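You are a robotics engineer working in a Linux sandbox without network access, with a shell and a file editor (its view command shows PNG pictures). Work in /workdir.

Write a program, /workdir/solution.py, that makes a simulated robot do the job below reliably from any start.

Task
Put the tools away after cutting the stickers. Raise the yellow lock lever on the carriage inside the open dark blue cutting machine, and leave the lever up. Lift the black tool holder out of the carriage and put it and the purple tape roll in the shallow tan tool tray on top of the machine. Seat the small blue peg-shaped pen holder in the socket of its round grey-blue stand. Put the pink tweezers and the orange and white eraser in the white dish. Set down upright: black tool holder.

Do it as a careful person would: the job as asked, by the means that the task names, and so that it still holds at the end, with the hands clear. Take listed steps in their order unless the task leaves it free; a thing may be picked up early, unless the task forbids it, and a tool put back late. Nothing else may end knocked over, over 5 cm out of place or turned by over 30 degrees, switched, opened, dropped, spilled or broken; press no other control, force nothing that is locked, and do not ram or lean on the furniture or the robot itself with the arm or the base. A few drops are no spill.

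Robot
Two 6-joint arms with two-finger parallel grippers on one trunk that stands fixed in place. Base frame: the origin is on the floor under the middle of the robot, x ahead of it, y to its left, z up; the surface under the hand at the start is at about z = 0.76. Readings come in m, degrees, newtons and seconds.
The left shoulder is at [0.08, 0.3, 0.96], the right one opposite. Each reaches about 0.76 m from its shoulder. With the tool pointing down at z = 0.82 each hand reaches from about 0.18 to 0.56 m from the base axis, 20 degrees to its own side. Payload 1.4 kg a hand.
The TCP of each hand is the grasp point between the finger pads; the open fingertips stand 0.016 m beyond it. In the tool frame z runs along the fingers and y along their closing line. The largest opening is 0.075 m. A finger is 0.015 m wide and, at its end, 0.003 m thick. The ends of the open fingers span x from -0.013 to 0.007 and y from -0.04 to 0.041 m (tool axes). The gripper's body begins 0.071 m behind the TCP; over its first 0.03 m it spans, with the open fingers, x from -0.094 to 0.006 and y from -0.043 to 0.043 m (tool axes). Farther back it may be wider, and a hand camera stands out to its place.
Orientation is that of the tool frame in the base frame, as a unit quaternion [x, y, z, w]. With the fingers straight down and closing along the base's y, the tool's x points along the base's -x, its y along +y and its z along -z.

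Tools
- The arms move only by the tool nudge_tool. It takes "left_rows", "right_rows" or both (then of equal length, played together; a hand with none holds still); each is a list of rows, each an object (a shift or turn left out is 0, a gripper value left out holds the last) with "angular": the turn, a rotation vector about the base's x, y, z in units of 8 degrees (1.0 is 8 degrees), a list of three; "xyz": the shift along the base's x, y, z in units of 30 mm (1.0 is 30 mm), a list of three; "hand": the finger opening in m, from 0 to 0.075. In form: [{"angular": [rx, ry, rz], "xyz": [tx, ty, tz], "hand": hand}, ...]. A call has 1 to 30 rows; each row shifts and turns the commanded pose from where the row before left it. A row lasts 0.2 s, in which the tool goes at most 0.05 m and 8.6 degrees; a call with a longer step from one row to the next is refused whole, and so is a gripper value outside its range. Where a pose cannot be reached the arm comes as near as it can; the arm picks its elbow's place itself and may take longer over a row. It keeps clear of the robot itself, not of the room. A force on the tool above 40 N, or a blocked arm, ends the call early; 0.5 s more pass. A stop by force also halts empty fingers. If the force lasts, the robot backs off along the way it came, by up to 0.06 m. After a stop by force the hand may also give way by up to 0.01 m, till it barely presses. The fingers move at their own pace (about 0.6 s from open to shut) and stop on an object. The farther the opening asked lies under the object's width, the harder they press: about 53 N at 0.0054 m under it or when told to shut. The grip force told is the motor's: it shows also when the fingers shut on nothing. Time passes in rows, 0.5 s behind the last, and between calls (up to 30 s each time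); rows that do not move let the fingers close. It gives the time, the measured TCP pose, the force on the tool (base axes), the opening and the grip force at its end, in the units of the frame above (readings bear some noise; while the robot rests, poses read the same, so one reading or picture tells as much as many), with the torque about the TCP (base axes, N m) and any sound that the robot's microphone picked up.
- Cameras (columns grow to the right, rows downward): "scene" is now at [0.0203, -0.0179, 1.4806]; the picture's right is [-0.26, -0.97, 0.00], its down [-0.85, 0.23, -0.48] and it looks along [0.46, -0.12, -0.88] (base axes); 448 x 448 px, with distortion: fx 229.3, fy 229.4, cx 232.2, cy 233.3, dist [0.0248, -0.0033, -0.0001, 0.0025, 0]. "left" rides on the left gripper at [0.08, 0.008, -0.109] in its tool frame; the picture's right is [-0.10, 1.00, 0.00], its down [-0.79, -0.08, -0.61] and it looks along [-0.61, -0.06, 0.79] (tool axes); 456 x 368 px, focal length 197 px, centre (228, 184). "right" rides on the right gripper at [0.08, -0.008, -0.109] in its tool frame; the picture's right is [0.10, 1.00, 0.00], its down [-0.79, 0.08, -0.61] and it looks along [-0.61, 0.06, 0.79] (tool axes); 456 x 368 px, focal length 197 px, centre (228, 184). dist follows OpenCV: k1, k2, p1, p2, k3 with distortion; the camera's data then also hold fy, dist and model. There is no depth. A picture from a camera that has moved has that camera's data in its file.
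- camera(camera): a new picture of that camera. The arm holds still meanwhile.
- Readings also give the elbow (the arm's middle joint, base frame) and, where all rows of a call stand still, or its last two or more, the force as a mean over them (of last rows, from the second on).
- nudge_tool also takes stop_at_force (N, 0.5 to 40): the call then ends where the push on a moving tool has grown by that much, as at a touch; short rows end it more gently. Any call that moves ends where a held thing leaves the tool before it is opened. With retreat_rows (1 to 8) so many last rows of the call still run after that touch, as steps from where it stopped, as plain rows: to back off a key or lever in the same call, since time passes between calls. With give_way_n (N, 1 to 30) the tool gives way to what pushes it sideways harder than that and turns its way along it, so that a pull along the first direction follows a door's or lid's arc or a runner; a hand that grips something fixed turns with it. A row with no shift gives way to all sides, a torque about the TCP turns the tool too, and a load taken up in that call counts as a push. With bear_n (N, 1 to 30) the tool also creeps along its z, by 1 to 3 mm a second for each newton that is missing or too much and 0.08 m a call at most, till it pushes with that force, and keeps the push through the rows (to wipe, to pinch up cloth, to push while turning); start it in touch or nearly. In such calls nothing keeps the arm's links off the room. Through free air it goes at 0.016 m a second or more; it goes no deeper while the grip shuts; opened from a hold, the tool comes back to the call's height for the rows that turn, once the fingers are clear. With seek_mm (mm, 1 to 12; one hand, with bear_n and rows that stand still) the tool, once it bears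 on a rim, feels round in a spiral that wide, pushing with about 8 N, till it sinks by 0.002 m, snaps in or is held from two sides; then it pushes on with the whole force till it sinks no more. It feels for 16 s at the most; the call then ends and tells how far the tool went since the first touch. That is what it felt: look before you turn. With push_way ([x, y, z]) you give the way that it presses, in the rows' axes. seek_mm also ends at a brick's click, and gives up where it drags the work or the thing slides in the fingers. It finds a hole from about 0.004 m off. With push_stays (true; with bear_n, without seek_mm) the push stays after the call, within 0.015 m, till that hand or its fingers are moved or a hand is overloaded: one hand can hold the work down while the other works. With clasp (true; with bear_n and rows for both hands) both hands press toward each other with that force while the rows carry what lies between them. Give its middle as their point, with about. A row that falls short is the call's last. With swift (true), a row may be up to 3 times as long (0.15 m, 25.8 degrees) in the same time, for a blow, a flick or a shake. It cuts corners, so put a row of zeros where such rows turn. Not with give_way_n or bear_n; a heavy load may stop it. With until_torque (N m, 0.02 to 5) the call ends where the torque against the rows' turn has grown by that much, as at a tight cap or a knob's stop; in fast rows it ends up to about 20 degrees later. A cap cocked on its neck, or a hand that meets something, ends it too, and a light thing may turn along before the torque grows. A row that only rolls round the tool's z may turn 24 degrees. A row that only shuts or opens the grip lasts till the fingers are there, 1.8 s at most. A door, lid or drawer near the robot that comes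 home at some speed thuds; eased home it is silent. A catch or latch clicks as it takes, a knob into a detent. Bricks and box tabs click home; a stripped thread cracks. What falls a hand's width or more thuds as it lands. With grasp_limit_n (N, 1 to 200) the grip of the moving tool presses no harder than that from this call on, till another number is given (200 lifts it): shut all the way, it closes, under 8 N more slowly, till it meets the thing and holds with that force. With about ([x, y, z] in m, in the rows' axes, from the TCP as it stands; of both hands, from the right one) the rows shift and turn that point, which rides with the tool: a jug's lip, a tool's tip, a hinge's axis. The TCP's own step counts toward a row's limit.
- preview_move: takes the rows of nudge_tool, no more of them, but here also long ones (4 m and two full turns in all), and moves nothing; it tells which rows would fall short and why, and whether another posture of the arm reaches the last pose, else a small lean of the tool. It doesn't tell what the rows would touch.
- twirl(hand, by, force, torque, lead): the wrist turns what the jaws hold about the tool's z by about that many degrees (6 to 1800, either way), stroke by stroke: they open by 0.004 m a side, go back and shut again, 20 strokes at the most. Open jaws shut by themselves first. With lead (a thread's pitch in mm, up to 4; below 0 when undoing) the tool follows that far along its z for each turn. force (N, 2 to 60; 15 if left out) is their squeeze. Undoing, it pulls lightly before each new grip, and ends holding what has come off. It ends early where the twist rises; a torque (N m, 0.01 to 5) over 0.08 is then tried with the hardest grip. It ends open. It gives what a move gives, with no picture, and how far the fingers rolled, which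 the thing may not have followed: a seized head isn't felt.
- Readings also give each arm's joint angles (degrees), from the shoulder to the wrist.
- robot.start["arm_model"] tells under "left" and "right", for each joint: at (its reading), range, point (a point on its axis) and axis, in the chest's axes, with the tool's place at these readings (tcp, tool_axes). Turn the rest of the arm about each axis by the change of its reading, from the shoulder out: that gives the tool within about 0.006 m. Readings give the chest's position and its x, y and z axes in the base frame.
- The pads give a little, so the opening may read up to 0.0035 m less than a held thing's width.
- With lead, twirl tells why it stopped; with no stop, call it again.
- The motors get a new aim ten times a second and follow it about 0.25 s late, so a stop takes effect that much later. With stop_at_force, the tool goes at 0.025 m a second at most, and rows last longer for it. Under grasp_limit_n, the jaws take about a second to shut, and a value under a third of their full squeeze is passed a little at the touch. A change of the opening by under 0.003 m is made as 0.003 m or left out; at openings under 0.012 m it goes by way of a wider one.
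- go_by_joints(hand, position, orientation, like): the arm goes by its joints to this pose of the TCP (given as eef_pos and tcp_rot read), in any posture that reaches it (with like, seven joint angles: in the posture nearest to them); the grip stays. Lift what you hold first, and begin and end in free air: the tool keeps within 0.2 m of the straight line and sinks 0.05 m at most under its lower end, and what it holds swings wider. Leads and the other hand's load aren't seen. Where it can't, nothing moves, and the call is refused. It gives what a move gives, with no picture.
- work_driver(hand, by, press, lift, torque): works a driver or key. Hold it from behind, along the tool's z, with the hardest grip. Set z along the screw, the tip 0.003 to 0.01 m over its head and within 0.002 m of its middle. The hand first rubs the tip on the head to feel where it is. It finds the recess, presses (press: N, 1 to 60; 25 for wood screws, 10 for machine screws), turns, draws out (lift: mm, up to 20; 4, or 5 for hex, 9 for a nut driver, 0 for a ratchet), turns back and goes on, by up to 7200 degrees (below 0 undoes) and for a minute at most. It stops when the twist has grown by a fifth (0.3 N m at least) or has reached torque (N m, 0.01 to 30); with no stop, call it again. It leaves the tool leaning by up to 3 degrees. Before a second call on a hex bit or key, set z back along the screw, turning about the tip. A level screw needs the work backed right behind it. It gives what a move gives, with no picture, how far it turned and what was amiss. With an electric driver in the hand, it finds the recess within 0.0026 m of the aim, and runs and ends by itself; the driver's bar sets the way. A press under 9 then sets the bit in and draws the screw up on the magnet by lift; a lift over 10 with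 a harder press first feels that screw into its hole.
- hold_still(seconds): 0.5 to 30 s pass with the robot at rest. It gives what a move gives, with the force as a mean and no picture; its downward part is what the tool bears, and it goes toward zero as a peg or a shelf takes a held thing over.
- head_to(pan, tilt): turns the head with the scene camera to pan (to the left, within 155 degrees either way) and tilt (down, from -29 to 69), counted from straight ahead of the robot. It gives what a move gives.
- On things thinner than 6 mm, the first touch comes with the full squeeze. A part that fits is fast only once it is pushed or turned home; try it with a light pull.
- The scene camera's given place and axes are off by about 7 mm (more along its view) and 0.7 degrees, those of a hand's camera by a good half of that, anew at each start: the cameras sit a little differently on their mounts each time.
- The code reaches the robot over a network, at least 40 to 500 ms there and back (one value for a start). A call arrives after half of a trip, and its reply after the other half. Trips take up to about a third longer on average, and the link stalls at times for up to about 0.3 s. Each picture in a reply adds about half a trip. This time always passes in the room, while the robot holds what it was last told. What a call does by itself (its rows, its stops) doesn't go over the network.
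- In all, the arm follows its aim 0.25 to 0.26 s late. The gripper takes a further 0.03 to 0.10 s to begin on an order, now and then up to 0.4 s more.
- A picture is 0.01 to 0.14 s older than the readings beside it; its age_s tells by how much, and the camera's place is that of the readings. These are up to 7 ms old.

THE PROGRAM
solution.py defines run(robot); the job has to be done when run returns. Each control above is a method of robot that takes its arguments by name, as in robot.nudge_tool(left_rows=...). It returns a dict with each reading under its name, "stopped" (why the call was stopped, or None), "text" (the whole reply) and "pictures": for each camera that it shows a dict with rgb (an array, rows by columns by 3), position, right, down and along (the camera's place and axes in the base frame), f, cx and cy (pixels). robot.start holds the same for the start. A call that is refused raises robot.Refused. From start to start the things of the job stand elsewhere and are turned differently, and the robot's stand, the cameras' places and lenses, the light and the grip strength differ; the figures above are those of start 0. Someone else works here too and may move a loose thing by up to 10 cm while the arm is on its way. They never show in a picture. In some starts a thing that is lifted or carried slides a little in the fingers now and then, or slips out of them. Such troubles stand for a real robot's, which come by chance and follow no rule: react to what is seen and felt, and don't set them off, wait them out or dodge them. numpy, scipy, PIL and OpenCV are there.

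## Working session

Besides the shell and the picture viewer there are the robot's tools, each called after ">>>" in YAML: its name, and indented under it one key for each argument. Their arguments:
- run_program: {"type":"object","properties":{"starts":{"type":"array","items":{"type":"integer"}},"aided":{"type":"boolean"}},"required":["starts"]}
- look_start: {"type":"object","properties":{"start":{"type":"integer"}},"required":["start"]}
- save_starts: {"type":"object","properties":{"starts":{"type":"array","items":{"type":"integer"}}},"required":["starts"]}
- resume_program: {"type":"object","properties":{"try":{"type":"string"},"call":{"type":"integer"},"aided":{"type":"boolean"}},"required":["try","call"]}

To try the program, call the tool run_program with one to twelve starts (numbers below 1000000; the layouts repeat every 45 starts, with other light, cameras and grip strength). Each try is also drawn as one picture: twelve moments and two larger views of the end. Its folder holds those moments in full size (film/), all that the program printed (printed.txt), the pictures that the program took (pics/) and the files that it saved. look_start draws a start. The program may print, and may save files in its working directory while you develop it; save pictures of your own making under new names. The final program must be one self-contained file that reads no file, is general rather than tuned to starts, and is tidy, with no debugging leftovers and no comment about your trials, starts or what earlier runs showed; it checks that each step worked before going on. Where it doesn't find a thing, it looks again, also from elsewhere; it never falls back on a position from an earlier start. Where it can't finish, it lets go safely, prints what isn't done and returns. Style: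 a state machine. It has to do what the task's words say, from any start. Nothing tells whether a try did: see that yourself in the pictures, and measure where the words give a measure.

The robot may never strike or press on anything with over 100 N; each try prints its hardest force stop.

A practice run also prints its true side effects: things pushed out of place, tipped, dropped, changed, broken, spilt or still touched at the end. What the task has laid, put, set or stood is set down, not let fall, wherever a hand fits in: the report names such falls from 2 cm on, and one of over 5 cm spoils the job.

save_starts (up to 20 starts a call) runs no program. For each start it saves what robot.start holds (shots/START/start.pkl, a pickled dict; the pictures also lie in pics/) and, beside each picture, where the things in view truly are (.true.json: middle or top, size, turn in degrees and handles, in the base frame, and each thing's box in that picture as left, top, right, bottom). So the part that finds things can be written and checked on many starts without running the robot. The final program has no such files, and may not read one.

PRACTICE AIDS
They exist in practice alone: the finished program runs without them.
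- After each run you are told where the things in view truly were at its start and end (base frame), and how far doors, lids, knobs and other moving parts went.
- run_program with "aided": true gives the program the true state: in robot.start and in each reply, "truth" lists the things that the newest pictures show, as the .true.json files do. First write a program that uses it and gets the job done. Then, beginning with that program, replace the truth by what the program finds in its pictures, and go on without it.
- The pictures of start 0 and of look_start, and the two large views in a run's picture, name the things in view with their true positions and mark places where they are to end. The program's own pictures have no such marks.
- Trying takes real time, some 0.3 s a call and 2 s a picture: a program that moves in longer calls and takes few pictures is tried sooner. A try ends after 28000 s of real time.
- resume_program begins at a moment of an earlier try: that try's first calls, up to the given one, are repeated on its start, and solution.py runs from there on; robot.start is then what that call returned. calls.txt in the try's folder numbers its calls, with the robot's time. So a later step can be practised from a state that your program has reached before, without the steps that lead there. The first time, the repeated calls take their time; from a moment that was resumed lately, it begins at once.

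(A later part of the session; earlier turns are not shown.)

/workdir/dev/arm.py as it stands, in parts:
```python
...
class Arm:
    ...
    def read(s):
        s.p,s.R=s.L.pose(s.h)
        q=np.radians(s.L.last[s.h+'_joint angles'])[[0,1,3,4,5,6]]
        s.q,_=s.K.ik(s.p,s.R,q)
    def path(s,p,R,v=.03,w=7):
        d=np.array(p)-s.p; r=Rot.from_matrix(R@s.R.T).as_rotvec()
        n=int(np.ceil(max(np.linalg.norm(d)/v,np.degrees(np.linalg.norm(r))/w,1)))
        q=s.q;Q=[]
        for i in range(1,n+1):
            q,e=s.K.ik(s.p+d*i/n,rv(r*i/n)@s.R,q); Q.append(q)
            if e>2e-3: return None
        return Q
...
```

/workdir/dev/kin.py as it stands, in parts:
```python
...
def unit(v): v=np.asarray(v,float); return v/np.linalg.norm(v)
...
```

View /workdir/view/a.png

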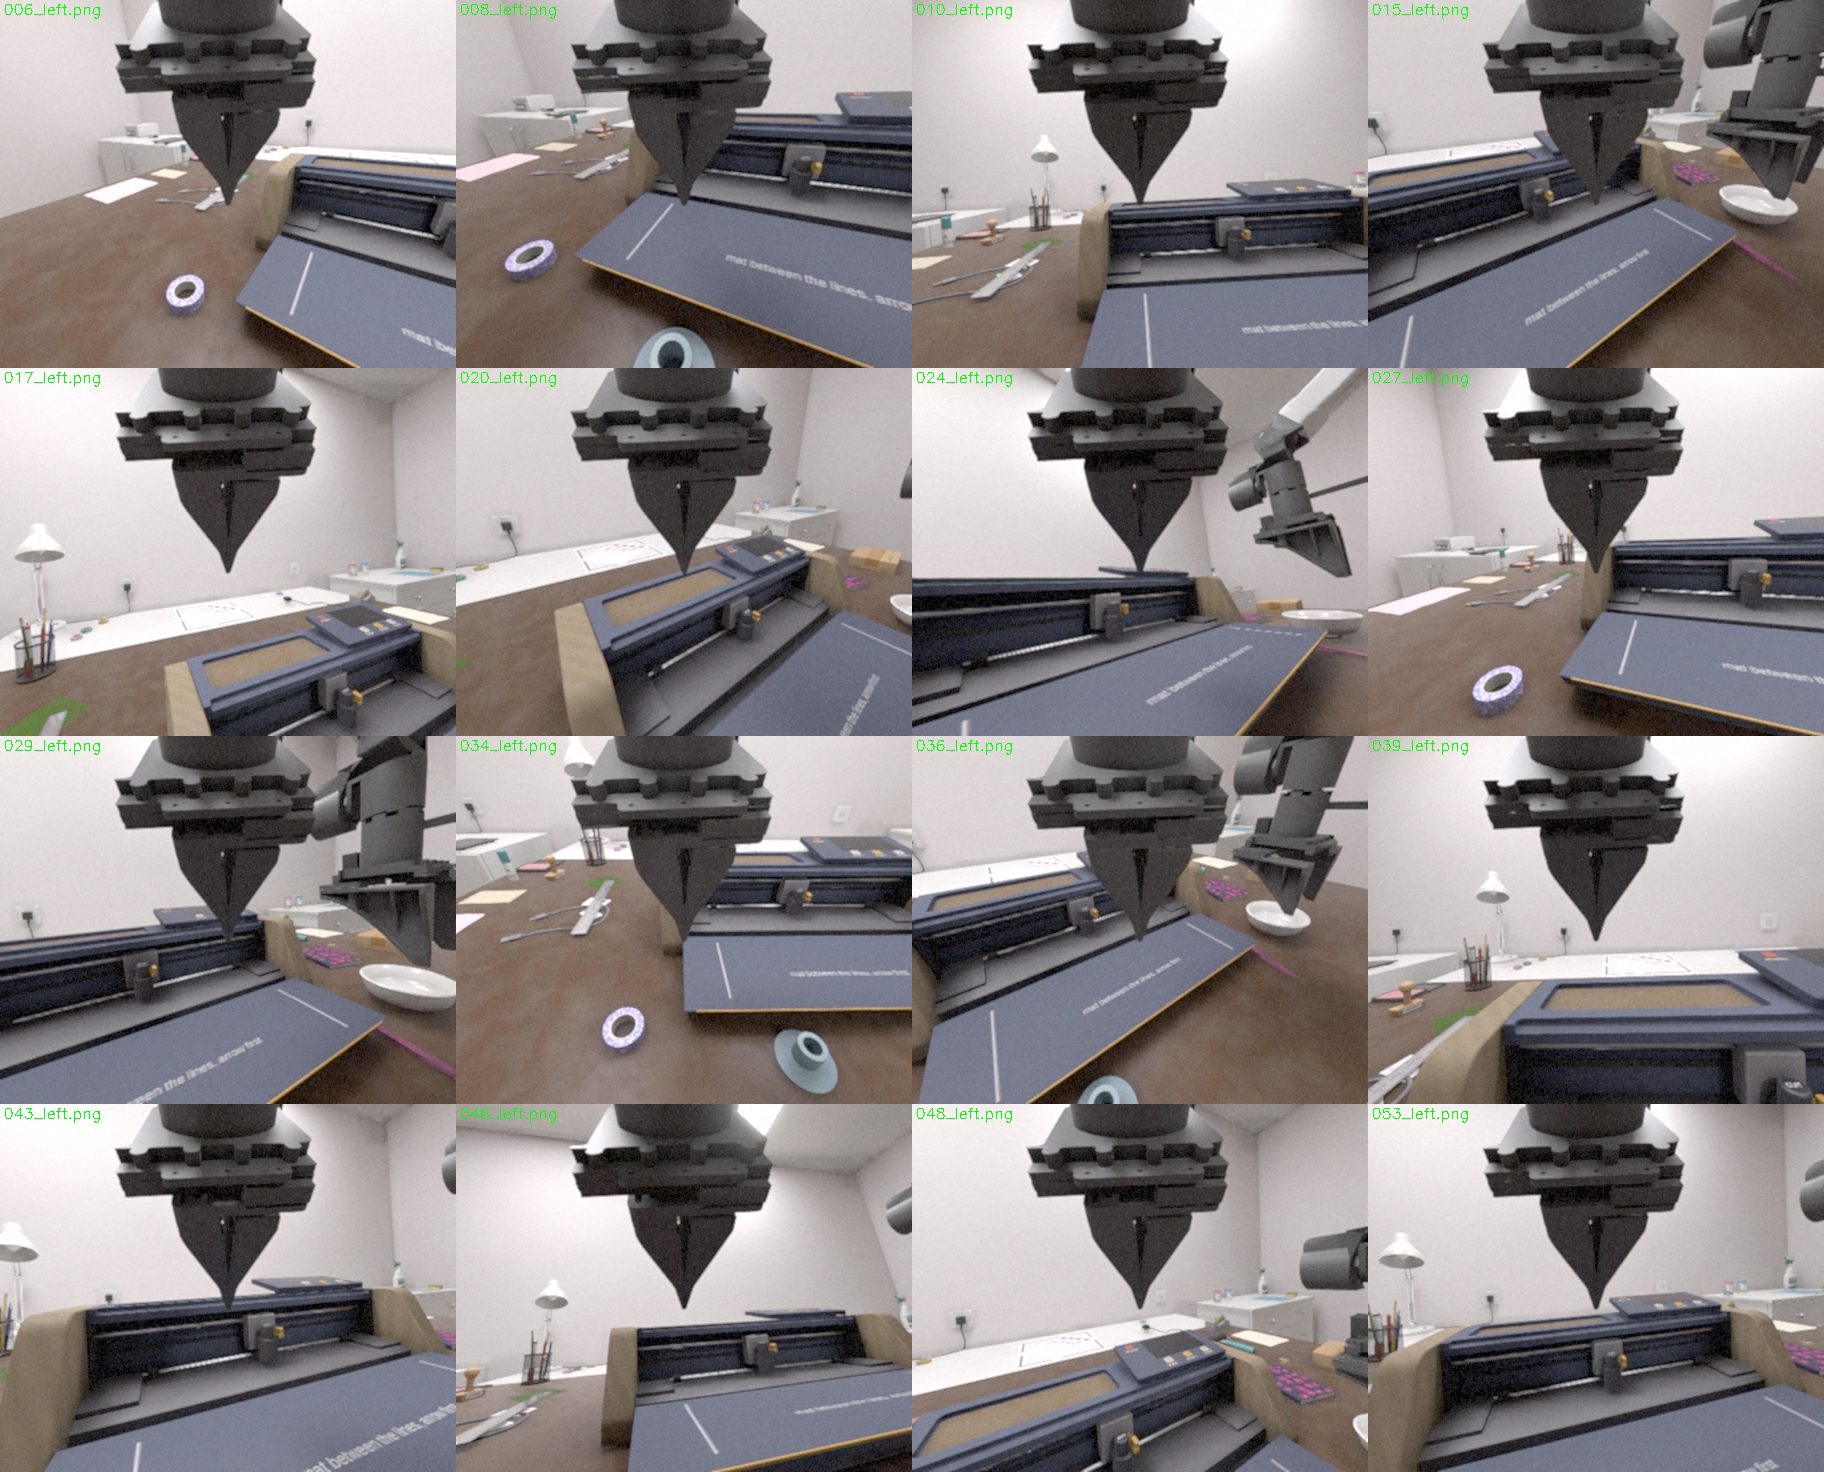

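```bash
cd /workdir; cat > dev/sfm.py <<'E'
import sys; sys.path.insert(0,'dev')
from kin import *
import cv2
from scipy.optimize import least_squares
from scipy.sparse import lil_matrix
np.set_printoptions(linewidth=200,suppress=True,precision=3)
def views(run):
    L=pickle.load(open(run+'/log.pkl','rb')); V=[]
    for n,kw,o in L[1:]:
        if n=='camera' and kw['camera']!='scene':
            h=kw['camera']; c=o['pictures'][h]
            R=Rot.from_matrix(np.c_[c['right'],c['down'],c['along']]).as_matrix()
            V.append(dict(h=h,rgb=c['rgb'],R=R,p=np.array(c['position']),f=c['f'],c=np.array([c['cx'],c['cy']]),o=o))
    return V,L[0][2]
if __name__=='__main__':
    V,st=views(sys.argv[1])
    sift=cv2.SIFT_create(contrastThreshold=0.012,edgeThreshold=8,enable_precise_upscale=True)
    masks={}
    for h in ('left','right'):
        S=np.array([v['rgb'].mean(2) for v in V if v['h']==h])
        masks[h]=~cv2.dilate((np.percentile(S,90,axis=0)<70).astype('uint8'),np.ones((13,13))).astype(bool)
        masks[h][:120]=True
    for v in V:
        g=cv2.cvtColor((255*(v['rgb']/255.)**.6).astype('uint8'),cv2.COLOR_RGB2GRAY); g=cv2.GaussianBlur(g,(0,0),.6)
        k,d=sift.detectAndCompute(g,masks[v['h']].astype('uint8'))
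        keep=[i for i,x in enumerate(k) if x.size<12]
        v['k']=np.array([k[i].pt for i in keep]); d=d[keep]; v['d']=np.sqrt(d/d.sum(1,keepdims=True))
        v['n']=np.c_[(v['k']+.5-v['c'])/v['f'],np.ones(len(keep))]
    print([len(v['k']) for v in V])
    par={}
    def find(a):
        while par.setdefault(a,a)!=a: a=par[a]
        return a
    for i,a in enumerate(V):
        for j,b in enumerate(V[:i]):
            D=2-2*a['d']@b['d'].T
            ra=a['n']@a['R'].T; rb=b['n']@b['R'].T; ra/=np.linalg.norm(ra,axis=1)[:,None]; rb/=np.linalg.norm(rb,axis=1)[:,None]
            nn=np.cross(ra,unit(b['p']-a['p'])); nn/=np.linalg.norm(nn,axis=1)[:,None]
            D[abs(nn@rb.T)>.12]=9
            o=np.argsort(D,1)[:,:2]; r=np.arange(len(o))
            ok=(D[r,o[:,0]]<.55*D[r,o[:,1]])&(D.argmin(0)[o[:,0]]==r)&(D[r,o[:,0]]<.25)
            if ok.sum()<12: continue
            ia=r[ok]; ib=o[ok,0]
            E,m=cv2.findEssentialMat(a['n'][ia,:2],b['n'][ib,:2],np.eye(3),cv2.RANSAC,.999,.8/197)
            if m is None or m.sum()<10: continue
            for x,y in zip(ia[m[:,0]>0],ib[m[:,0]>0]): par[find((i,x))]=find((j,y))
    T={}
    for a in list(par): T.setdefault(find(a),[]).append(a)
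    T=[t for t in T.values() if len(t)>=3 and len({i for i,_ in t})==len(t)]
    pickle.dump((V,T),open('/tmp/tracks.pkl','wb'))
    print(len(T),np.bincount([i for t in T for i,_ in t]))
E
time python3 dev/sfm.py runs/007_start4
cat > dev/ba.py <<'E'
import sys; sys.path.insert(0,'dev')
from sfm import *
V,T=pickle.load(open('/tmp/tracks.pkl','rb'))
n=len(V); R0=np.array([v['R'] for v in V]); P0=np.array([v['p'] for v in V])
def tri(t,R,P):
    A=np.zeros((3,3));b=np.zeros(3)
    for i,k in t:
        d=unit(R[i]@V[i]['n'][k]); M=np.eye(3)-np.outer(d,d); A+=M;b+=M@P[i]
    return np.linalg.solve(A+1e-9*np.eye(3),b)
cam=np.zeros((n,6))
for it,thr in enumerate([25,8,3,1.5,1.2]):
    R=Rot.from_rotvec(cam[:,:3]).as_matrix()@R0; P=P0+cam[:,3:]
    X=[];O=[]
    for t in T:
        x=tri(t,R,P); e=[]
        for i,k in t:
            c=R[i].T@(x-P[i]); e.append(np.linalg.norm(c[:2]/c[2]-V[i]['n'][k][:2])*197 if c[2]>.05 else 99)
        if max(e)<thr and np.linalg.norm(x)<4:
            O+=[(i,len(X),*V[i]['n'][k][:2]) for i,k in t]; X.append(x)
    O=np.array(O); ci=O[:,0].astype(int); xi=O[:,1].astype(int); X=np.array(X)
    def f(z):
        c=z[:6*n].reshape(n,6); x=z[6*n:].reshape(-1,3)
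        R=Rot.from_rotvec(c[:,:3]).as_matrix()@R0
        y=np.einsum('nji,nj->ni',R[ci],x[xi]-(P0+c[:,3:])[ci])
        r=((y[:,:2]/y[:,2:]-O[:,2:])*197); s=np.linalg.norm(r,axis=1,keepdims=True)+1e-9
        r=r*np.sqrt(2*(np.sqrt(1+(s/.5)**2)-1))*.5/s
        return np.r_[r.ravel(),(c/[.2,.2,.2,.03,.03,.03]).ravel()]
    S=lil_matrix((2*len(O)+6*n,6*n+X.size),dtype=int)
    for a in range(2):
        for b in range(6): S[2*np.arange(len(O))+a,6*ci+b]=1
        for b in range(3): S[2*np.arange(len(O))+a,6*n+3*xi+b]=1
    S[2*len(O)+np.arange(6*n),np.arange(6*n)]=1
    from scipy.optimize._numdiff import approx_derivative,group_columns
    from scipy.sparse.linalg import spsolve
    import scipy.sparse as sp
    z=np.r_[cam.ravel(),X.ravel()]; g=group_columns(S); lam=1e-3
    for k in range(30):
        r=f(z); J=approx_derivative(f,z,sparsity=(S,g),method='2-point'); H=(J.T@J).tocsc()
        for _ in range(8):
            d=spsolve(H+lam*sp.diags(H.diagonal()),-J.T@r)
            if (f(z+d)**2).sum()<(r**2).sum(): z=z+d; lam/=5; break
            lam*=8
    cam=z[:6*n].reshape(n,6); print(len(X),len(O),np.sqrt((f(z)[:2*len(O)]**2).mean()))
R=Rot.from_rotvec(cam[:,:3]).as_matrix()@R0; P=P0+cam[:,3:]
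cnt=np.bincount(ci,minlength=n)
for i,v in enumerate(V):
    v['Rt']=R[i];v['pt']=P[i]; v['cnt']=cnt[i]
    h=v['h']; Rtool=Rot.from_quat(v['o'][h+'_tcp_rot']).as_matrix(); tcp=np.array(v['o'][h+'_eef_pos'])
    tt=P[i]+R[i]@R0[i].T@(tcp-P0[i])
    print(i,h[0],cnt[i],'rot base',np.round(np.degrees(cam[i,:3]),1),'tool',np.round(np.degrees(Rtool.T@cam[i,:3]),1),'cam',np.round(cam[i,3:]*1e3),'tcp',np.round((tt-tcp)*1e3))
pickle.dump((V,z[6*n:].reshape(-1,3)),open('/tmp/ba.pkl','wb'))
E
time python3 dev/ba.py | sed 's/  */ /g'
```

```text
[412, 668, 593, 886, 580, 617, 786, 591, 895, 598, 744, 640, 707, 637, 689, 740, 601, 760, 808, 902, 589, 757, 601, 920, 240, 321, 370, 345, 251, 378, 333, 378, 270, 409, 229, 419, 378, 333, 382, 367, 309, 382, 263, 423, 445, 248, 325, 427]
923 [ 62 107 131 158  94 102  76 107 129  93 112  81 103  92 104 120  73  87 102 146 136 130  67 107  33  87 109  70  59  89  73  64  18 121  13 127  24  65  88 110  56  90  57 103 136  27  92  99]
794 3648 0.601386717558865
753 3457 0.47003097159084173
688 3119 0.3794174321197564
562 2432 0.2968222894200822
507 2156 0.26900537013622566
real	0m11.579s
user	0m21.405s
sys	0m0.281s
Traceback (most recent call last):
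  File "/workdir/dev/ba.py", line 48, in <module>
    h=v['h']; Rtool=Rot.from_quat(v['o'][h+'_tcp_rot']).as_matrix(); tcp=np.array(v['o'][h+'_eef_pos'])
                                  ~~~~~~^^^^^^^^^^^^^^
KeyError: 'left_tcp_rot'

real	0m33.507s
user	0m32.447s
sys	0m1.248s
```

```bash
cd /workdir; python3 - <<'E'
s=open('dev/sfm.py').read()
s=s.replace("V=[]\n    for n,kw,o in L[1:]:\n","V=[]; last=dict(L[0][2])\n    for n,kw,o in L[1:]:\n        last.update(o)\n").replace("o=o))","o={k:x for k,x in last.items() if k!='pictures'}))")
open('dev/sfm.py','w').write(s)
E
python3 dev/sfm.py runs/007_start4 >/dev/null; python3 dev/ba.py | sed 's/  */ /g'
```

```text
794 3648 0.601386717558865
753 3457 0.47003097159084173
688 3119 0.3794174321197564
562 2432 0.2968222894200822
507 2156 0.26900537013622566
0 l 35 rot base [-1.2 -0.2 0.8] tool [ 0.4 0.5 -1.3] cam [ 0. -5. 2.] tcp [-0. -4. 1.]
1 l 45 rot base [-0.8 0.2 1. ] tool [ 0.2 0.6 -1.2] cam [ 2. -2. 3.] tcp [ 1. -1. 2.]
2 l 65 rot base [-0.7 0.3 -0.6] tool [ 0.9 0.4 -0.2] cam [-2. -2. 0.] tcp [-2. -3. -1.]
3 l 73 rot base [-0.2 0.7 0.5] tool [ 0.2 0.5 -0.7] cam [ 0. 3. -0.] tcp [-0. 4. -1.]
4 l 54 rot base [-0.9 0.5 -0.5] tool [ 1. 0.2 -0.5] cam [-4. -2. 2.] tcp [-5. -3. 2.]
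5 l 58 rot base [-0.8 0.6 0.5] tool [ 0.6 0.1 -1. ] cam [-2. 2. 4.] tcp [-2. 2. 4.]
6 l 37 rot base [-0. 0.5 -0.6] tool [ 0.7 0.4 -0. ] cam [-0. 5. -1.] tcp [-1. 4. -1.]
7 l 60 rot base [-1. 0.2 0. ] tool [ 0.6 0.5 -0.6] cam [-0. -3. 1.] tcp [-0. -3. -1.]
8 l 56 rot base [-0.2 0.8 -0.2] tool [ 0.5 0.7 -0.2] cam [ 2. 6. -3.] tcp [ 1. 5. -4.]
9 l 39 rot base [-1.1 0.2 0.8] tool [ 0.7 0.2 -1.1] cam [-1. -2. 5.] tcp [-2. -2. 5.]
10 l 55 rot base [-0.2 0.7 0.9] tool [ 0.2 0.5 -1. ] cam [1. 2. 1.] tcp [ 1. 3. -0.]
11 l 34 rot base [-0.8 0.2 -0.6] tool [ 1. 0.3 -0.3] cam [-1. -2. 1.] tcp [-1. -3. 1.]
12 l 32 rot base [-0.5 0.6 -0.4] tool [ 0.7 0.4 -0.3] cam [-0. 4. 1.] tcp [-1. 3. -0.]
13 l 38 rot base [-0.4 0.2 -1.2] tool [1.3 0.1 0. ] cam [-0. 1. -0.] tcp [-1. -2. -1.]
14 l 54 rot base [-0.3 0.6 -0.2] tool [ 0.5 0.4 -0.3] cam [-1. 2. -2.] tcp [-2. 2. -3.]
15 l 33 rot base [-0.3 0.5 -0.6] tool [0.7 0.4 0. ] cam [-0. 1. -2.] tcp [-1. -0. -3.]
16 l 35 rot base [-0.9 0.3 0.3] tool [ 0.6 -0.3 -0.7] cam [-2. 1. 3.] tcp [-2. 0. 4.]
17 l 43 rot base [-0.8 0.3 -0.3] tool [ 0.7 0.2 -0.5] cam [-0. 1. 1.] tcp [-0. -0. 1.]
18 l 61 rot base [-0.8 0.2 -0.4] tool [ 0.8 0.3 -0.3] cam [ 1. -0. -0.] tcp [ 1. -1. -1.]
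19 l 66 rot base [-0.3 0.7 0.7] tool [ 0.1 0.6 -0.8] cam [ 1. 2. -0.] tcp [ 1. 3. -2.]
20 l 72 rot base [-0.8 0.3 -0.4] tool [ 0.8 0.4 -0.3] cam [-1. -2. -1.] tcp [-1. -3. -1.]
21 l 63 rot base [-0.6 0.6 -0. ] tool [ 0.6 0.1 -0.5] cam [-3. 1. 2.] tcp [-3. 1. 1.]
22 l 33 rot base [-0.6 0.2 1.4] tool [ 0.2 0.5 -1.5] cam [ 5. -2. 4.] tcp [ 4. -1. 4.]
23 l 40 rot base [-0.2 0.9 -0.2] tool [ 0.4 0.8 -0.2] cam [ 2. 5. -4.] tcp [ 2. 5. -6.]
24 r 13 rot base [ 0.2 0.3 -0.7] tool [0.4 0.3 0.7] cam [-1. 2. -3.] tcp [-1. 1. -4.]
25 r 55 rot base [-0.2 -0.7 -0.2] tool [ 0.1 -0.7 0.2] cam [ 1. -1. -0.] tcp [ 2. -1. 1.]
26 r 64 rot base [ 0.1 -0.3 -0. ] tool [-0.2 -0.3 0.1] cam [-1. 1. 0.] tcp [-1. 2. 1.]
27 r 35 rot base [-0. -0.6 -0.2] tool [-0.1 -0.5 0.3] cam [ 2. 1. -0.] tcp [3. 1. 1.]
28 r 25 rot base [-0.1 -1.4 -0.1] tool [-0.7 -1.2 0.4] cam [ 2. -2. -2.] tcp [ 4. -2. 0.]
29 r 61 rot base [-0. -0.3 -0.1] tool [-0. -0.3 0.1] cam [-0. 2. 1.] tcp [0. 1. 2.]
30 r 39 rot base [-0. -0.4 -0.2] tool [-0.1 -0.4 0.3] cam [2. 1. 1.] tcp [2. 1. 1.]
31 r 31 rot base [ 0. 0.5 -0.4] tool [0.2 0.5 0.4] cam [-2. -1. -2.] tcp [-2. -2. -3.]
32 r 4 rot base [-0.4 -0.4 -0.1] tool [ 0.3 -0.5 -0.3] cam [ 4. -5. -2.] tcp [ 4. -5. -1.]
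33 r 70 rot base [-0.2 -0.2 -0.1] tool [ 0.3 -0.2 0. ] cam [-0. -0. 1.] tcp [-0. -1. 1.]
34 r 6 rot base [-0.1 0.3 -0.5] tool [0.2 0.2 0.4] cam [-1. -1. -1.] tcp [-0. -1. -2.]
35 r 58 rot base [-0.2 -0.4 -0.3] tool [ 0.4 -0.4 0.2] cam [-0. -3. 0.] tcp [ 0. -4. 1.]
36 r 8 rot base [ 0. 0.1 -0.5] tool [0.5 0.1 0.2] cam [ 1. -5. -2.] tcp [ 2. -6. -3.]
37 r 33 rot base [-0.5 -1.1 0.2] tool [ 0.7 -1. -0.2] cam [ 2. -1. -0.] tcp [ 4. -2. 1.]
38 r 46 rot base [ 0.1 0.2 -0.4] tool [0.2 0.2 0.4] cam [-2. -1. -6.] tcp [-2. -2. -6.]
39 r 60 rot base [-0.5 -0.5 -0.3] tool [ 0.6 -0.4 0.2] cam [ 1. -3. 0.] tcp [ 2. -4. 1.]
40 r 31 rot base [-0.7 -0.3 -0.2] tool [ 0.7 0.1 -0. ] cam [ 0. -2. 3.] tcp [ 1. -3. 2.]
41 r 52 rot base [-0.1 -0.1 -0. ] tool [ 0.1 -0.1 -0. ] cam [ 0. 1. -0.] tcp [0. 0. 0.]
42 r 34 rot base [ 0.1 -0.1 -0. ] tool [-0.1 -0. 0.1] cam [-1. 3. -3.] tcp [-1. 3. -3.]
43 r 51 rot base [-0.1 -0.4 -0.2] tool [ 0.1 -0.4 0.2] cam [ 1. 0. -2.] tcp [ 0. -0. -1.]
44 r 76 rot base [-0.3 -0.2 -0.2] tool [ 0.4 -0.1 0. ] cam [-1. -1. 1.] tcp [-1. -2. 1.]
45 r 16 rot base [-0.3 0.4 -0.4] tool [0.2 0.6 0.3] cam [-1. -1. 2.] tcp [-1. -2. 0.]
46 r 49 rot base [-0.2 -0.4 -0.3] tool [ 0.2 -0.4 0.2] cam [ 1. -2. -0.] tcp [ 2. -2. 1.]
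47 r 58 rot base [ 0.1 0.1 -0.3] tool [0.1 0.1 0.3] cam [-1. 1. -2.] tcp [-1. 0. -2.]
```

```bash
cd /workdir; cat > /tmp/c.py <<'E'
import sys; sys.path.insert(0,'dev')
from sfm import *
import json
V,X=pickle.load(open('/tmp/ba.pkl','rb'))
for v in V[::6]:
    h=v['h']; Rt=Rot.from_quat(v['o'][h+'_tcp_rot']).as_matrix(); p=np.array(v['o'][h+'_eef_pos'])
    print(h,Rt.T@(v['p']-p)*1e3,(Rt.T@v['R']).T.ravel())
# reprojection of true box centres at starts
for s in range(0,45):
    d=pickle.load(open(f'shots/{s}/start.pkl','rb')); out=[]
    for h in ('left','right'):
        c=d['pictures'][h]; R=np.c_[c['right'],c['down'],c['along']]
        for t in json.load(open(f'shots/{s}/pics/000_{h}.true.json'))['things']:
            if t['name'] in('washi tape','eraser') and 'box' in t:
                b=t['box']
                if min(b[:2])<3 or b[2]>452 or b[3]>150: continue
                y=R.T@(np.array(t['centre'])-c['position']); uv=y[:2]/y[2]*c['f']+[c['cx'],c['cy']]
                out.append((h[0],t['name'][:4],np.round(np.array([b[0]+b[2]+1,b[1]+b[3]+1])/2-uv,1).tolist()))
    if out: print(s,out)
E
python3 /tmp/c.py | sed 's/  */ /g'
```

```text
left [ 80.178 7.437 -109.916] [-0.096 0.995 0.002 -0.788 -0.075 -0.612 -0.609 -0.061 0.791]
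left [ 79.828 7.253 -109.278] [-0.095 0.995 0.002 -0.786 -0.074 -0.613 -0.611 -0.06 0.79 ]
left [ 80.048 7.242 -109.312] [-0.096 0.995 -0.001 -0.786 -0.077 -0.614 -0.611 -0.059 0.789]
left [ 80.19 7.526 -109.636] [-0.097 0.995 0.002 -0.788 -0.075 -0.611 -0.608 -0.061 0.792]
right [ 80.412 -7.235 -109.752] [ 0.099 0.995 0.001 -0.787 0.078 -0.612 -0.609 0.06 0.791]
right [ 81.058 -8.18 -109.42 ] [ 0.099 0.995 0.001 -0.786 0.078 -0.613 -0.61 0.06 0.79 ]
right [ 80.705 -7.722 -109.559] [ 0.099 0.995 -0. -0.787 0.078 -0.612 -0.609 0.061 0.791]
right [ 80.723 -8.023 -109.334] [ 0.099 0.995 0.001 -0.785 0.078 -0.614 -0.611 0.06 0.789]
0 [('l', 'wash', [2.0, -7.5])]
1 [('r', 'eras', [4.3, 1.1])]
2 [('l', 'wash', [0.8, -12.5])]
3 [('r', 'eras', [11.8, -0.1])]
5 [('r', 'eras', [-0.4, -1.5])]
7 [('r', 'eras', [10.2, -10.9])]
9 [('r', 'eras', [6.3, 3.7])]
10 [('r', 'eras', [-0.6, 1.9])]
13 [('l', 'wash', [-3.6, -1.8]), ('r', 'eras', [1.4, 0.0])]
15 [('r', 'eras', [1.5, -3.9])]
22 [('l', 'wash', [-5.0, -3.3])]
23 [('r', 'eras', [1.9, 3.3])]
24 [('r', 'eras', [2.4, 1.2])]
27 [('r', 'eras', [5.8, 2.2])]
29 [('l', 'wash', [5.5, -19.8])]
30 [('l', 'wash', [4.0, 4.5]), ('r', 'eras', [-8.2, 4.1])]
31 [('r', 'eras', [4.6, 3.7])]
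32 [('r', 'eras', [6.5, 2.7])]
33 [('r', 'eras', [-1.1, 0.9])]
37 [('r', 'eras', [-6.1, 7.4])]
41 [('r', 'eras', [-1.9, -6.3])]
44 [('l', 'wash', [-0.8, 0.2])]
```

```bash
cd /workdir; cp /tmp/ba.pkl dev/ba4.pkl; cat > dev/hough.py <<'E'
import sys; sys.path.insert(0,'dev')
from sfm import *
from scipy.ndimage import map_coordinates
from scipy.optimize import minimize
V,X=pickle.load(open('dev/ba4.pkl','rb'))
O=np.array([.629,-.05,0])
for h in ('left','right'):
    S=np.array([v['rgb'].mean(2) for v in V if v['h']==h])
    m=cv2.dilate((np.percentile(S,90,axis=0)<70).astype('uint8'),np.ones((9,9))).astype(bool); m[:150]=False
    for v in V:
        if v['h']==h: v['mask']=m
V=[v for v in V if v['cnt']>25]
for v in V:
    g=cv2.GaussianBlur(np.log(v['rgb'].astype('float32')+12),(0,0),.7)
    v['gx']=cv2.Sobel(g,-1,1,0)/8; v['gy']=cv2.Sobel(g,-1,0,1)/8
def acc(P,ax,ts,G=np.eye(3),t=np.zeros(3)):
    sh=P.shape[:-1]; P=P.reshape(-1,3); A=np.zeros(len(P)); N=np.zeros(len(P))+1e-3
    e=np.eye(3)[ax]
    for v in V:
        S=np.zeros((len(P),3)); n=np.zeros(len(P))
        for tt in ts:
            c=((P+tt*e-[0,0,.83])@G.T+O+[0,0,.83]+t-v['pt'])@v['Rt']; d=(G@e)@v['Rt']
            z=np.maximum(c[:,2],.01); uv=c[:,:2]/z[:,None]; dd=d[:2]-uv*d[2]; dd/=np.linalg.norm(dd,axis=1)[:,None]
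            uv=(uv*v['f']+v['c']-.5).astype('float32')
            ok=(uv[:,0]>1)&(uv[:,0]<454)&(uv[:,1]>1)&(uv[:,1]<366)&(c[:,2]>.03)
            i=np.where(ok)[0]; i=i[~v['mask'][uv[i,1].astype(int),uv[i,0].astype(int)]]
            if not len(i): continue
            pad=-len(i)%1000; m=np.r_[uv[i],np.zeros((pad,2),'float32')].reshape(-1,1000,2)
            gx=cv2.remap(v['gx'],m,None,cv2.INTER_LINEAR).reshape(-1,3)[:len(i)]; gy=cv2.remap(v['gy'],m,None,cv2.INTER_LINEAR).reshape(-1,3)[:len(i)]
            S[i]+=gx*dd[i,1:]-gy*dd[i,:1]; n[i]+=1
        w=n/len(ts)
        A+=w*np.minimum(np.linalg.norm(S,axis=1)/np.maximum(n,1),.35); N+=w
    return (A/np.maximum(N,4)).reshape(sh)
def show(A,xs,zs,name,sc):
    im=cv2.applyColorMap((255*np.clip((A-np.percentile(A,30))/(A.max()-np.percentile(A,30)),0,1)).astype('uint8'),cv2.COLORMAP_INFERNO)[::-1]
    im=np.ascontiguousarray(cv2.resize(im,None,fx=sc,fy=sc,interpolation=cv2.INTER_CUBIC)); d=xs[1]-xs[0]
    for x in np.arange(np.ceil(xs[0]*50)/50,xs[-1],.02):
        u=int(((x-xs[0])/d+.5)*sc); cv2.line(im,(u,0),(u,8),(0,255,0)); cv2.putText(im,'%d'%round(x*1e3),(u-12,22),0,.45,(0,255,0))
    for z in np.arange(np.ceil(zs[0]*50)/50,zs[-1],.02):
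        u=int(((zs[-1]-z)/d+.5)*sc); cv2.line(im,(0,u),(8,u),(0,255,0)); cv2.putText(im,'%d'%round(z*1e3),(10,u+4),0,.45,(0,255,0))
    cv2.imwrite(name,im)
def peaks(A,xs,zs,n=30):
    m=(cv2.dilate(A,np.ones((7,7)))==A); i,j=np.where(m); o=np.argsort(-A[i,j])[:n]
    return sorted([(round(xs[j[k]]*1e3,1),round(zs[i[k]]*1e3,1),round(A[i[k],j[k]],2)) for k in o])
if __name__=='__main__':
    xs=np.arange(-.22,.15,.001); zs=np.arange(.755,.935,.001)
    P=np.stack([*np.meshgrid(xs,zs),],-1); P=np.stack([P[...,0],0*P[...,0],P[...,1]],-1)
    ts=np.r_[np.linspace(-.14,-.04,4),np.linspace(.05,.14,4)]
    A=acc(P,1,ts); pk=peaks(A,xs,zs,12)
    Q=np.array([[a/1e3+dx,0,b/1e3+dz] for a,b,_ in pk for dx in np.arange(-2,2.1,.5)*1e-3 for dz in np.arange(-2,2.1,.5)*1e-3])
    f=lambda r:-acc(Q,1,ts,rv(np.radians([r[0],0,r[1]]))).reshape(len(pk),-1).max(1).sum()
    r=minimize(f,[0,0],method='Nelder-Mead',options=dict(initial_simplex=[[0,0],[.5,0],[0,.5]],xatol=.02,fatol=1e-3)); print(r.x,r.fun,f([0,0]))
    G=rv(np.radians([r.x[0],0,r.x[1]]))
    A=acc(P,1,ts,G); show(A,xs,zs,'view/a.png',4); print([tuple(map(float,p)) for p in peaks(A,xs,zs,40)])
E
time python3 dev/hough.py
```

```text
[ 0.541 -0.069] -3.998229452345744 -3.9048395261831783
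[(-197.0, 796.0, 0.35), (-59.0, 799.0, 0.34), (-39.0, 797.0, 0.35), (-10.0, 904.0, 0.26), (-3.0, 906.0, 0.25), (4.0, 881.0, 0.27), (9.0, 895.0, 0.27), (11.0, 881.0, 0.31), (12.0, 819.0, 0.27), (15.0, 869.0, 0.26), (17.0, 880.0, 0.31), (17.0, 888.0, 0.32), (22.0, 817.0, 0.33), (24.0, 892.0, 0.32), (27.0, 909.0, 0.29), (30.0, 868.0, 0.32), (31.0, 877.0, 0.24), (32.0, 807.0, 0.35), (34.0, 812.0, 0.35), (39.0, 860.0, 0.34), (46.0, 882.0, 0.26), (48.0, 837.0, 0.27), (55.0, 857.0, 0.28), (57.0, 803.0, 0.26), (60.0, 863.0, 0.27), (60.0, 880.0, 0.24), (62.0, 852.0, 0.25), (68.0, 858.0, 0.29), (68.0, 868.0, 0.26), (74.0, 791.0, 0.24), (76.0, 857.0, 0.27), (82.0, 856.0, 0.27), (84.0, 848.0, 0.27), (88.0, 863.0, 0.24), (98.0, 899.0, 0.28), (104.0, 845.0, 0.24), (106.0, 856.0, 0.24), (109.0, 900.0, 0.3), (112.0, 892.0, 0.24), (128.0, 843.0, 0.25)]
real	0m8.107s
user	0m13.388s
sys	0m0.275s
```

View /workdir/view/a.png

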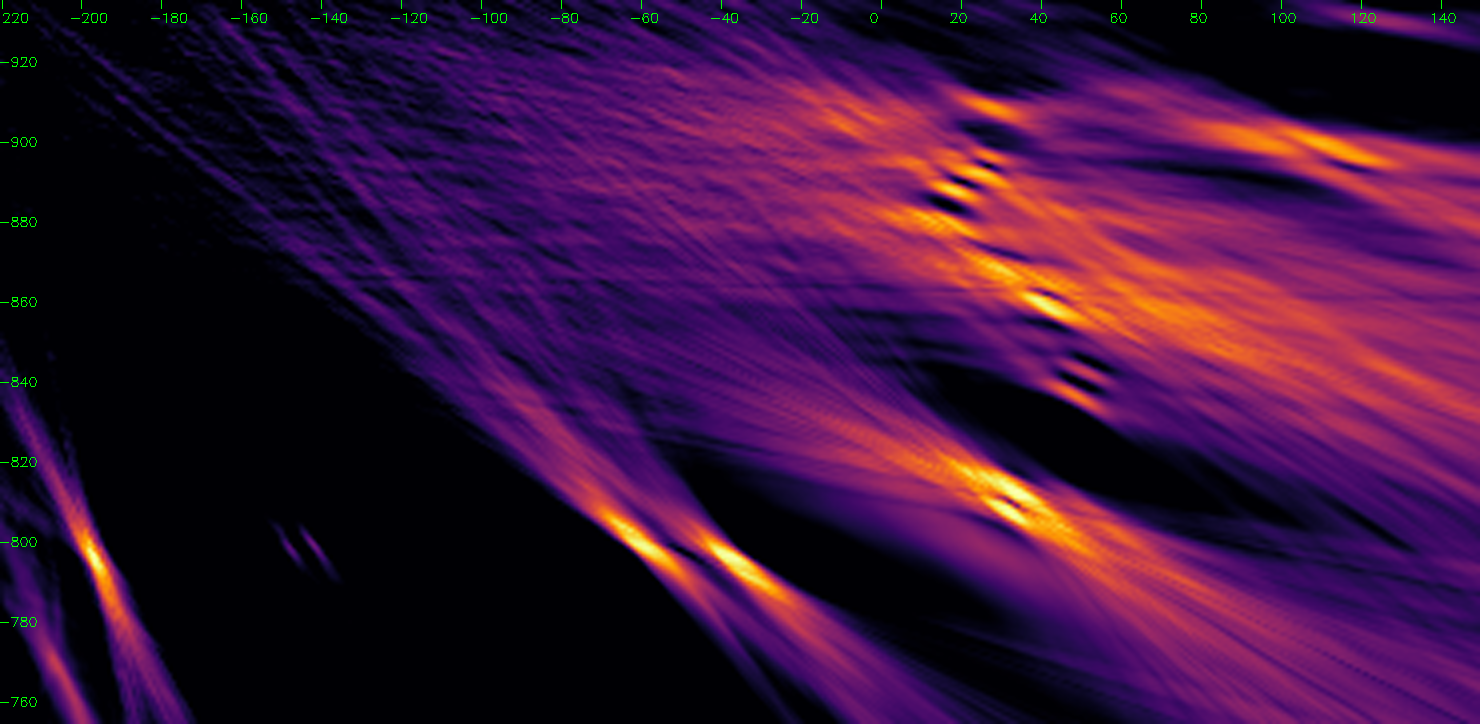

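```bash
cd /workdir; cat > dev/ortho.py <<'E'
import sys; sys.path.insert(0,'dev')
from hough import *
import warnings; warnings.simplefilter('ignore')
G=rv(np.radians([.54,0,-.07]))
def ortho(fn,us,vs,sel=None):
    U,W=np.meshgrid(us,vs); P=fn(U,W); S=[]
    for v in V:
        if sel and not sel(v): continue
        c=((P-[0,0,.83])@G.T+O+[0,0,.83]-v['pt'])@v['Rt']
        uv=(c[...,:2]/np.maximum(c[...,2:],.01)*v['f']+v['c']-.5).astype('float32')
        a=v['rgb'].astype('float32'); a[v['mask']]=np.nan
        S.append(cv2.remap(a,uv,None,cv2.INTER_LINEAR,borderValue=(np.nan,)*3))
    im=(255*(np.nan_to_num(np.nanmedian(S,0))/255)**.55).astype('uint8')
    for i,u in enumerate(us):
        if round(u*1e4)%200==0: cv2.line(im,(i,0),(i,6),(0,255,0)); cv2.putText(im,'%d'%round(u*1e3),(i-12,18),0,.35,(0,255,0))
    for i,u in enumerate(vs):
        if round(u*1e4)%200==0: cv2.line(im,(0,i),(6,i),(0,255,0)); cv2.putText(im,'%d'%round(u*1e3),(8,i+4),0,.35,(0,255,0))
    return im
if __name__=='__main__':
    ys=np.arange(.28,-.28,-.0004)
    A=ortho(lambda y,x:np.stack([x,y,0*x+.7975],-1),ys,np.arange(.04,-.21,-.0004))
    B=ortho(lambda y,x:np.stack([x,y,0*x+.899],-1),ys,np.arange(.14,0,-.0004),lambda v:v['pt'][2]>.98)
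    C=ortho(lambda y,z:np.stack([0*z+.02,y,z],-1),ys,np.arange(.93,.76,-.0004),lambda v:v['pt'][2]<.95)
    cv2.imwrite('view/a.png',np.vstack([B,A,C])[...,::-1])
E
python3 dev/ortho.py
```

```text
(no output)
```

View /workdir/view/a.png

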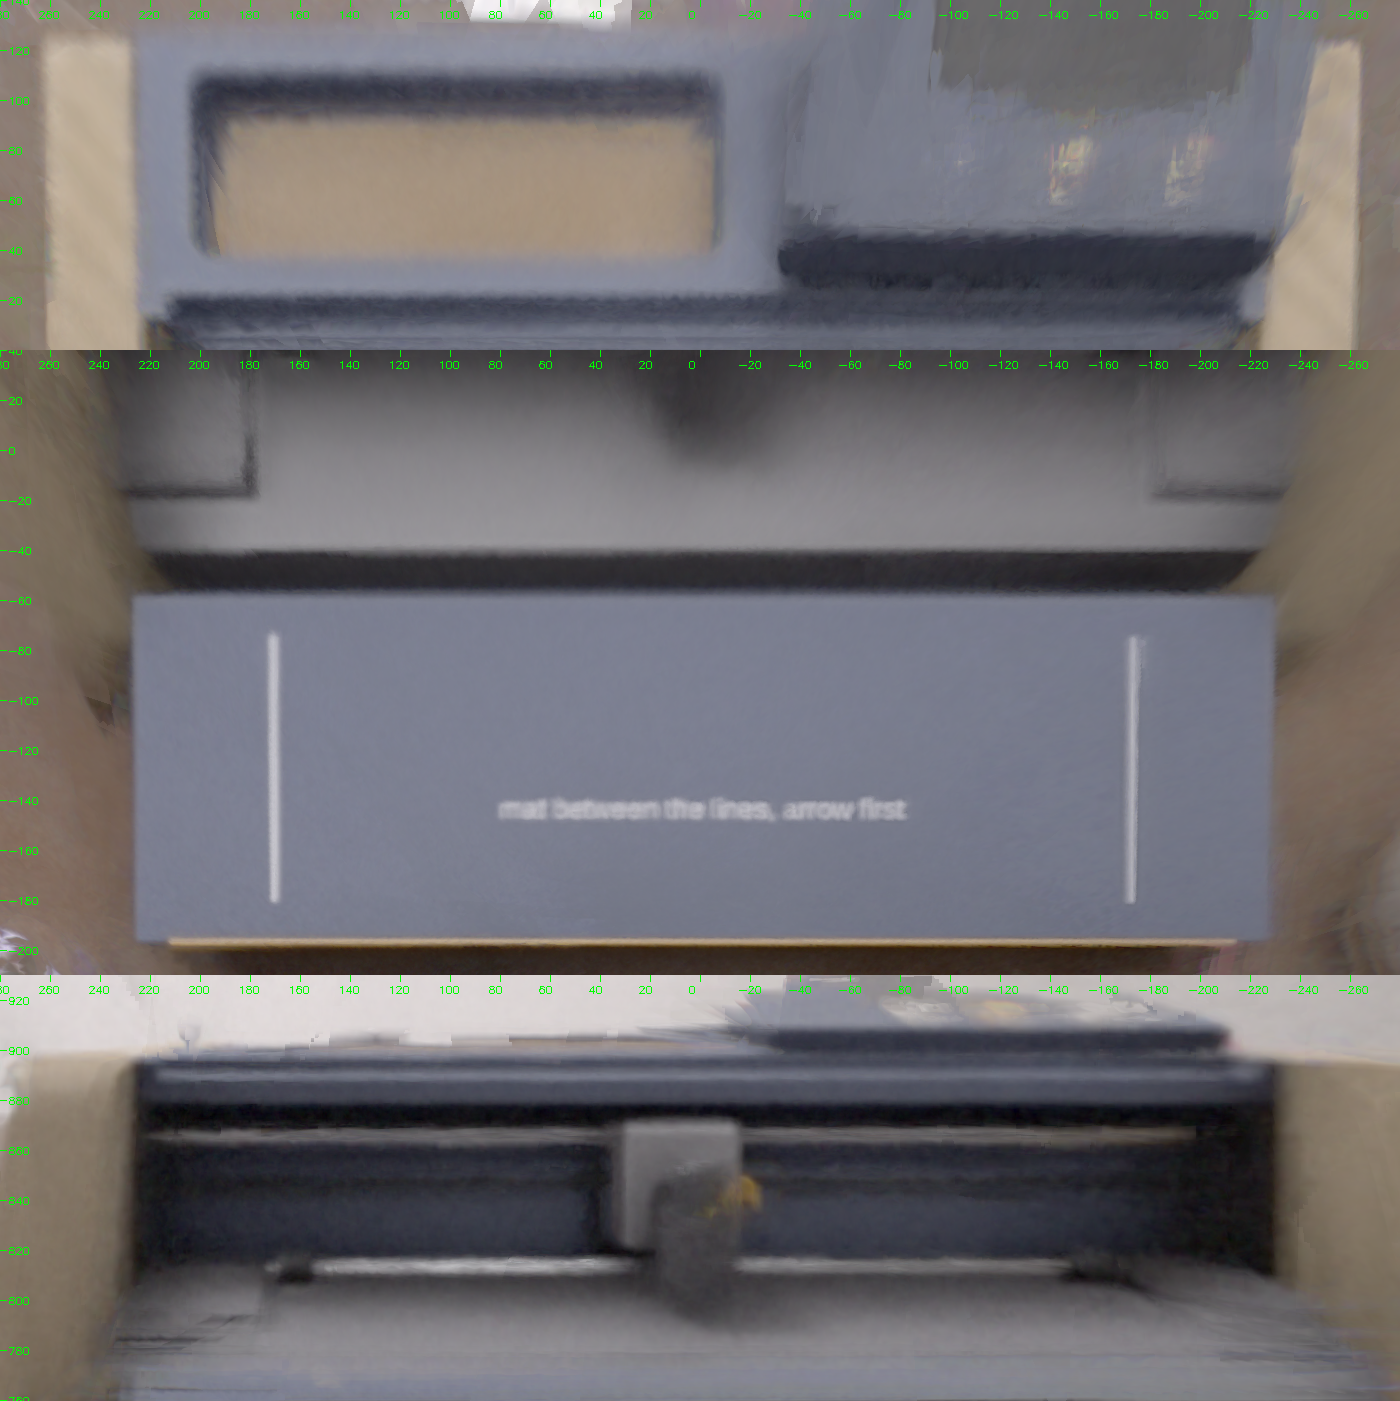

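```bash
cd /workdir; cat > /tmp/o2.py <<'E'
import sys; sys.path.insert(0,'dev')
from ortho import *
xs=np.arange(-.12,.14,.0004); zs=np.arange(.93,.75,-.0004)
A=ortho(lambda x,z:np.stack([x,0*x+.227,z],-1),xs,zs,lambda v:v['pt'][1]<.12)
B=ortho(lambda x,z:np.stack([x,0*x-.230,z],-1),xs,zs,lambda v:v['pt'][1]>-.2)
ys=np.arange(.05,-.036,-.0002); zs=np.arange(.89,.79,-.0002)
C=[ortho(lambda y,z:np.stack([0*z+x0,y,z],-1),ys,zs,lambda v:v['pt'][2]<.95) for x0 in (-.012,0,.014)]
C=np.hstack(C); T=np.hstack([A,B]); w=min(C.shape[1],T.shape[1])
cv2.imwrite('view/a.png',np.vstack([T[:,:w],C[:,:w]])[...,::-1])
E
python3 /tmp/o2.py
```

```text
(no output)
```

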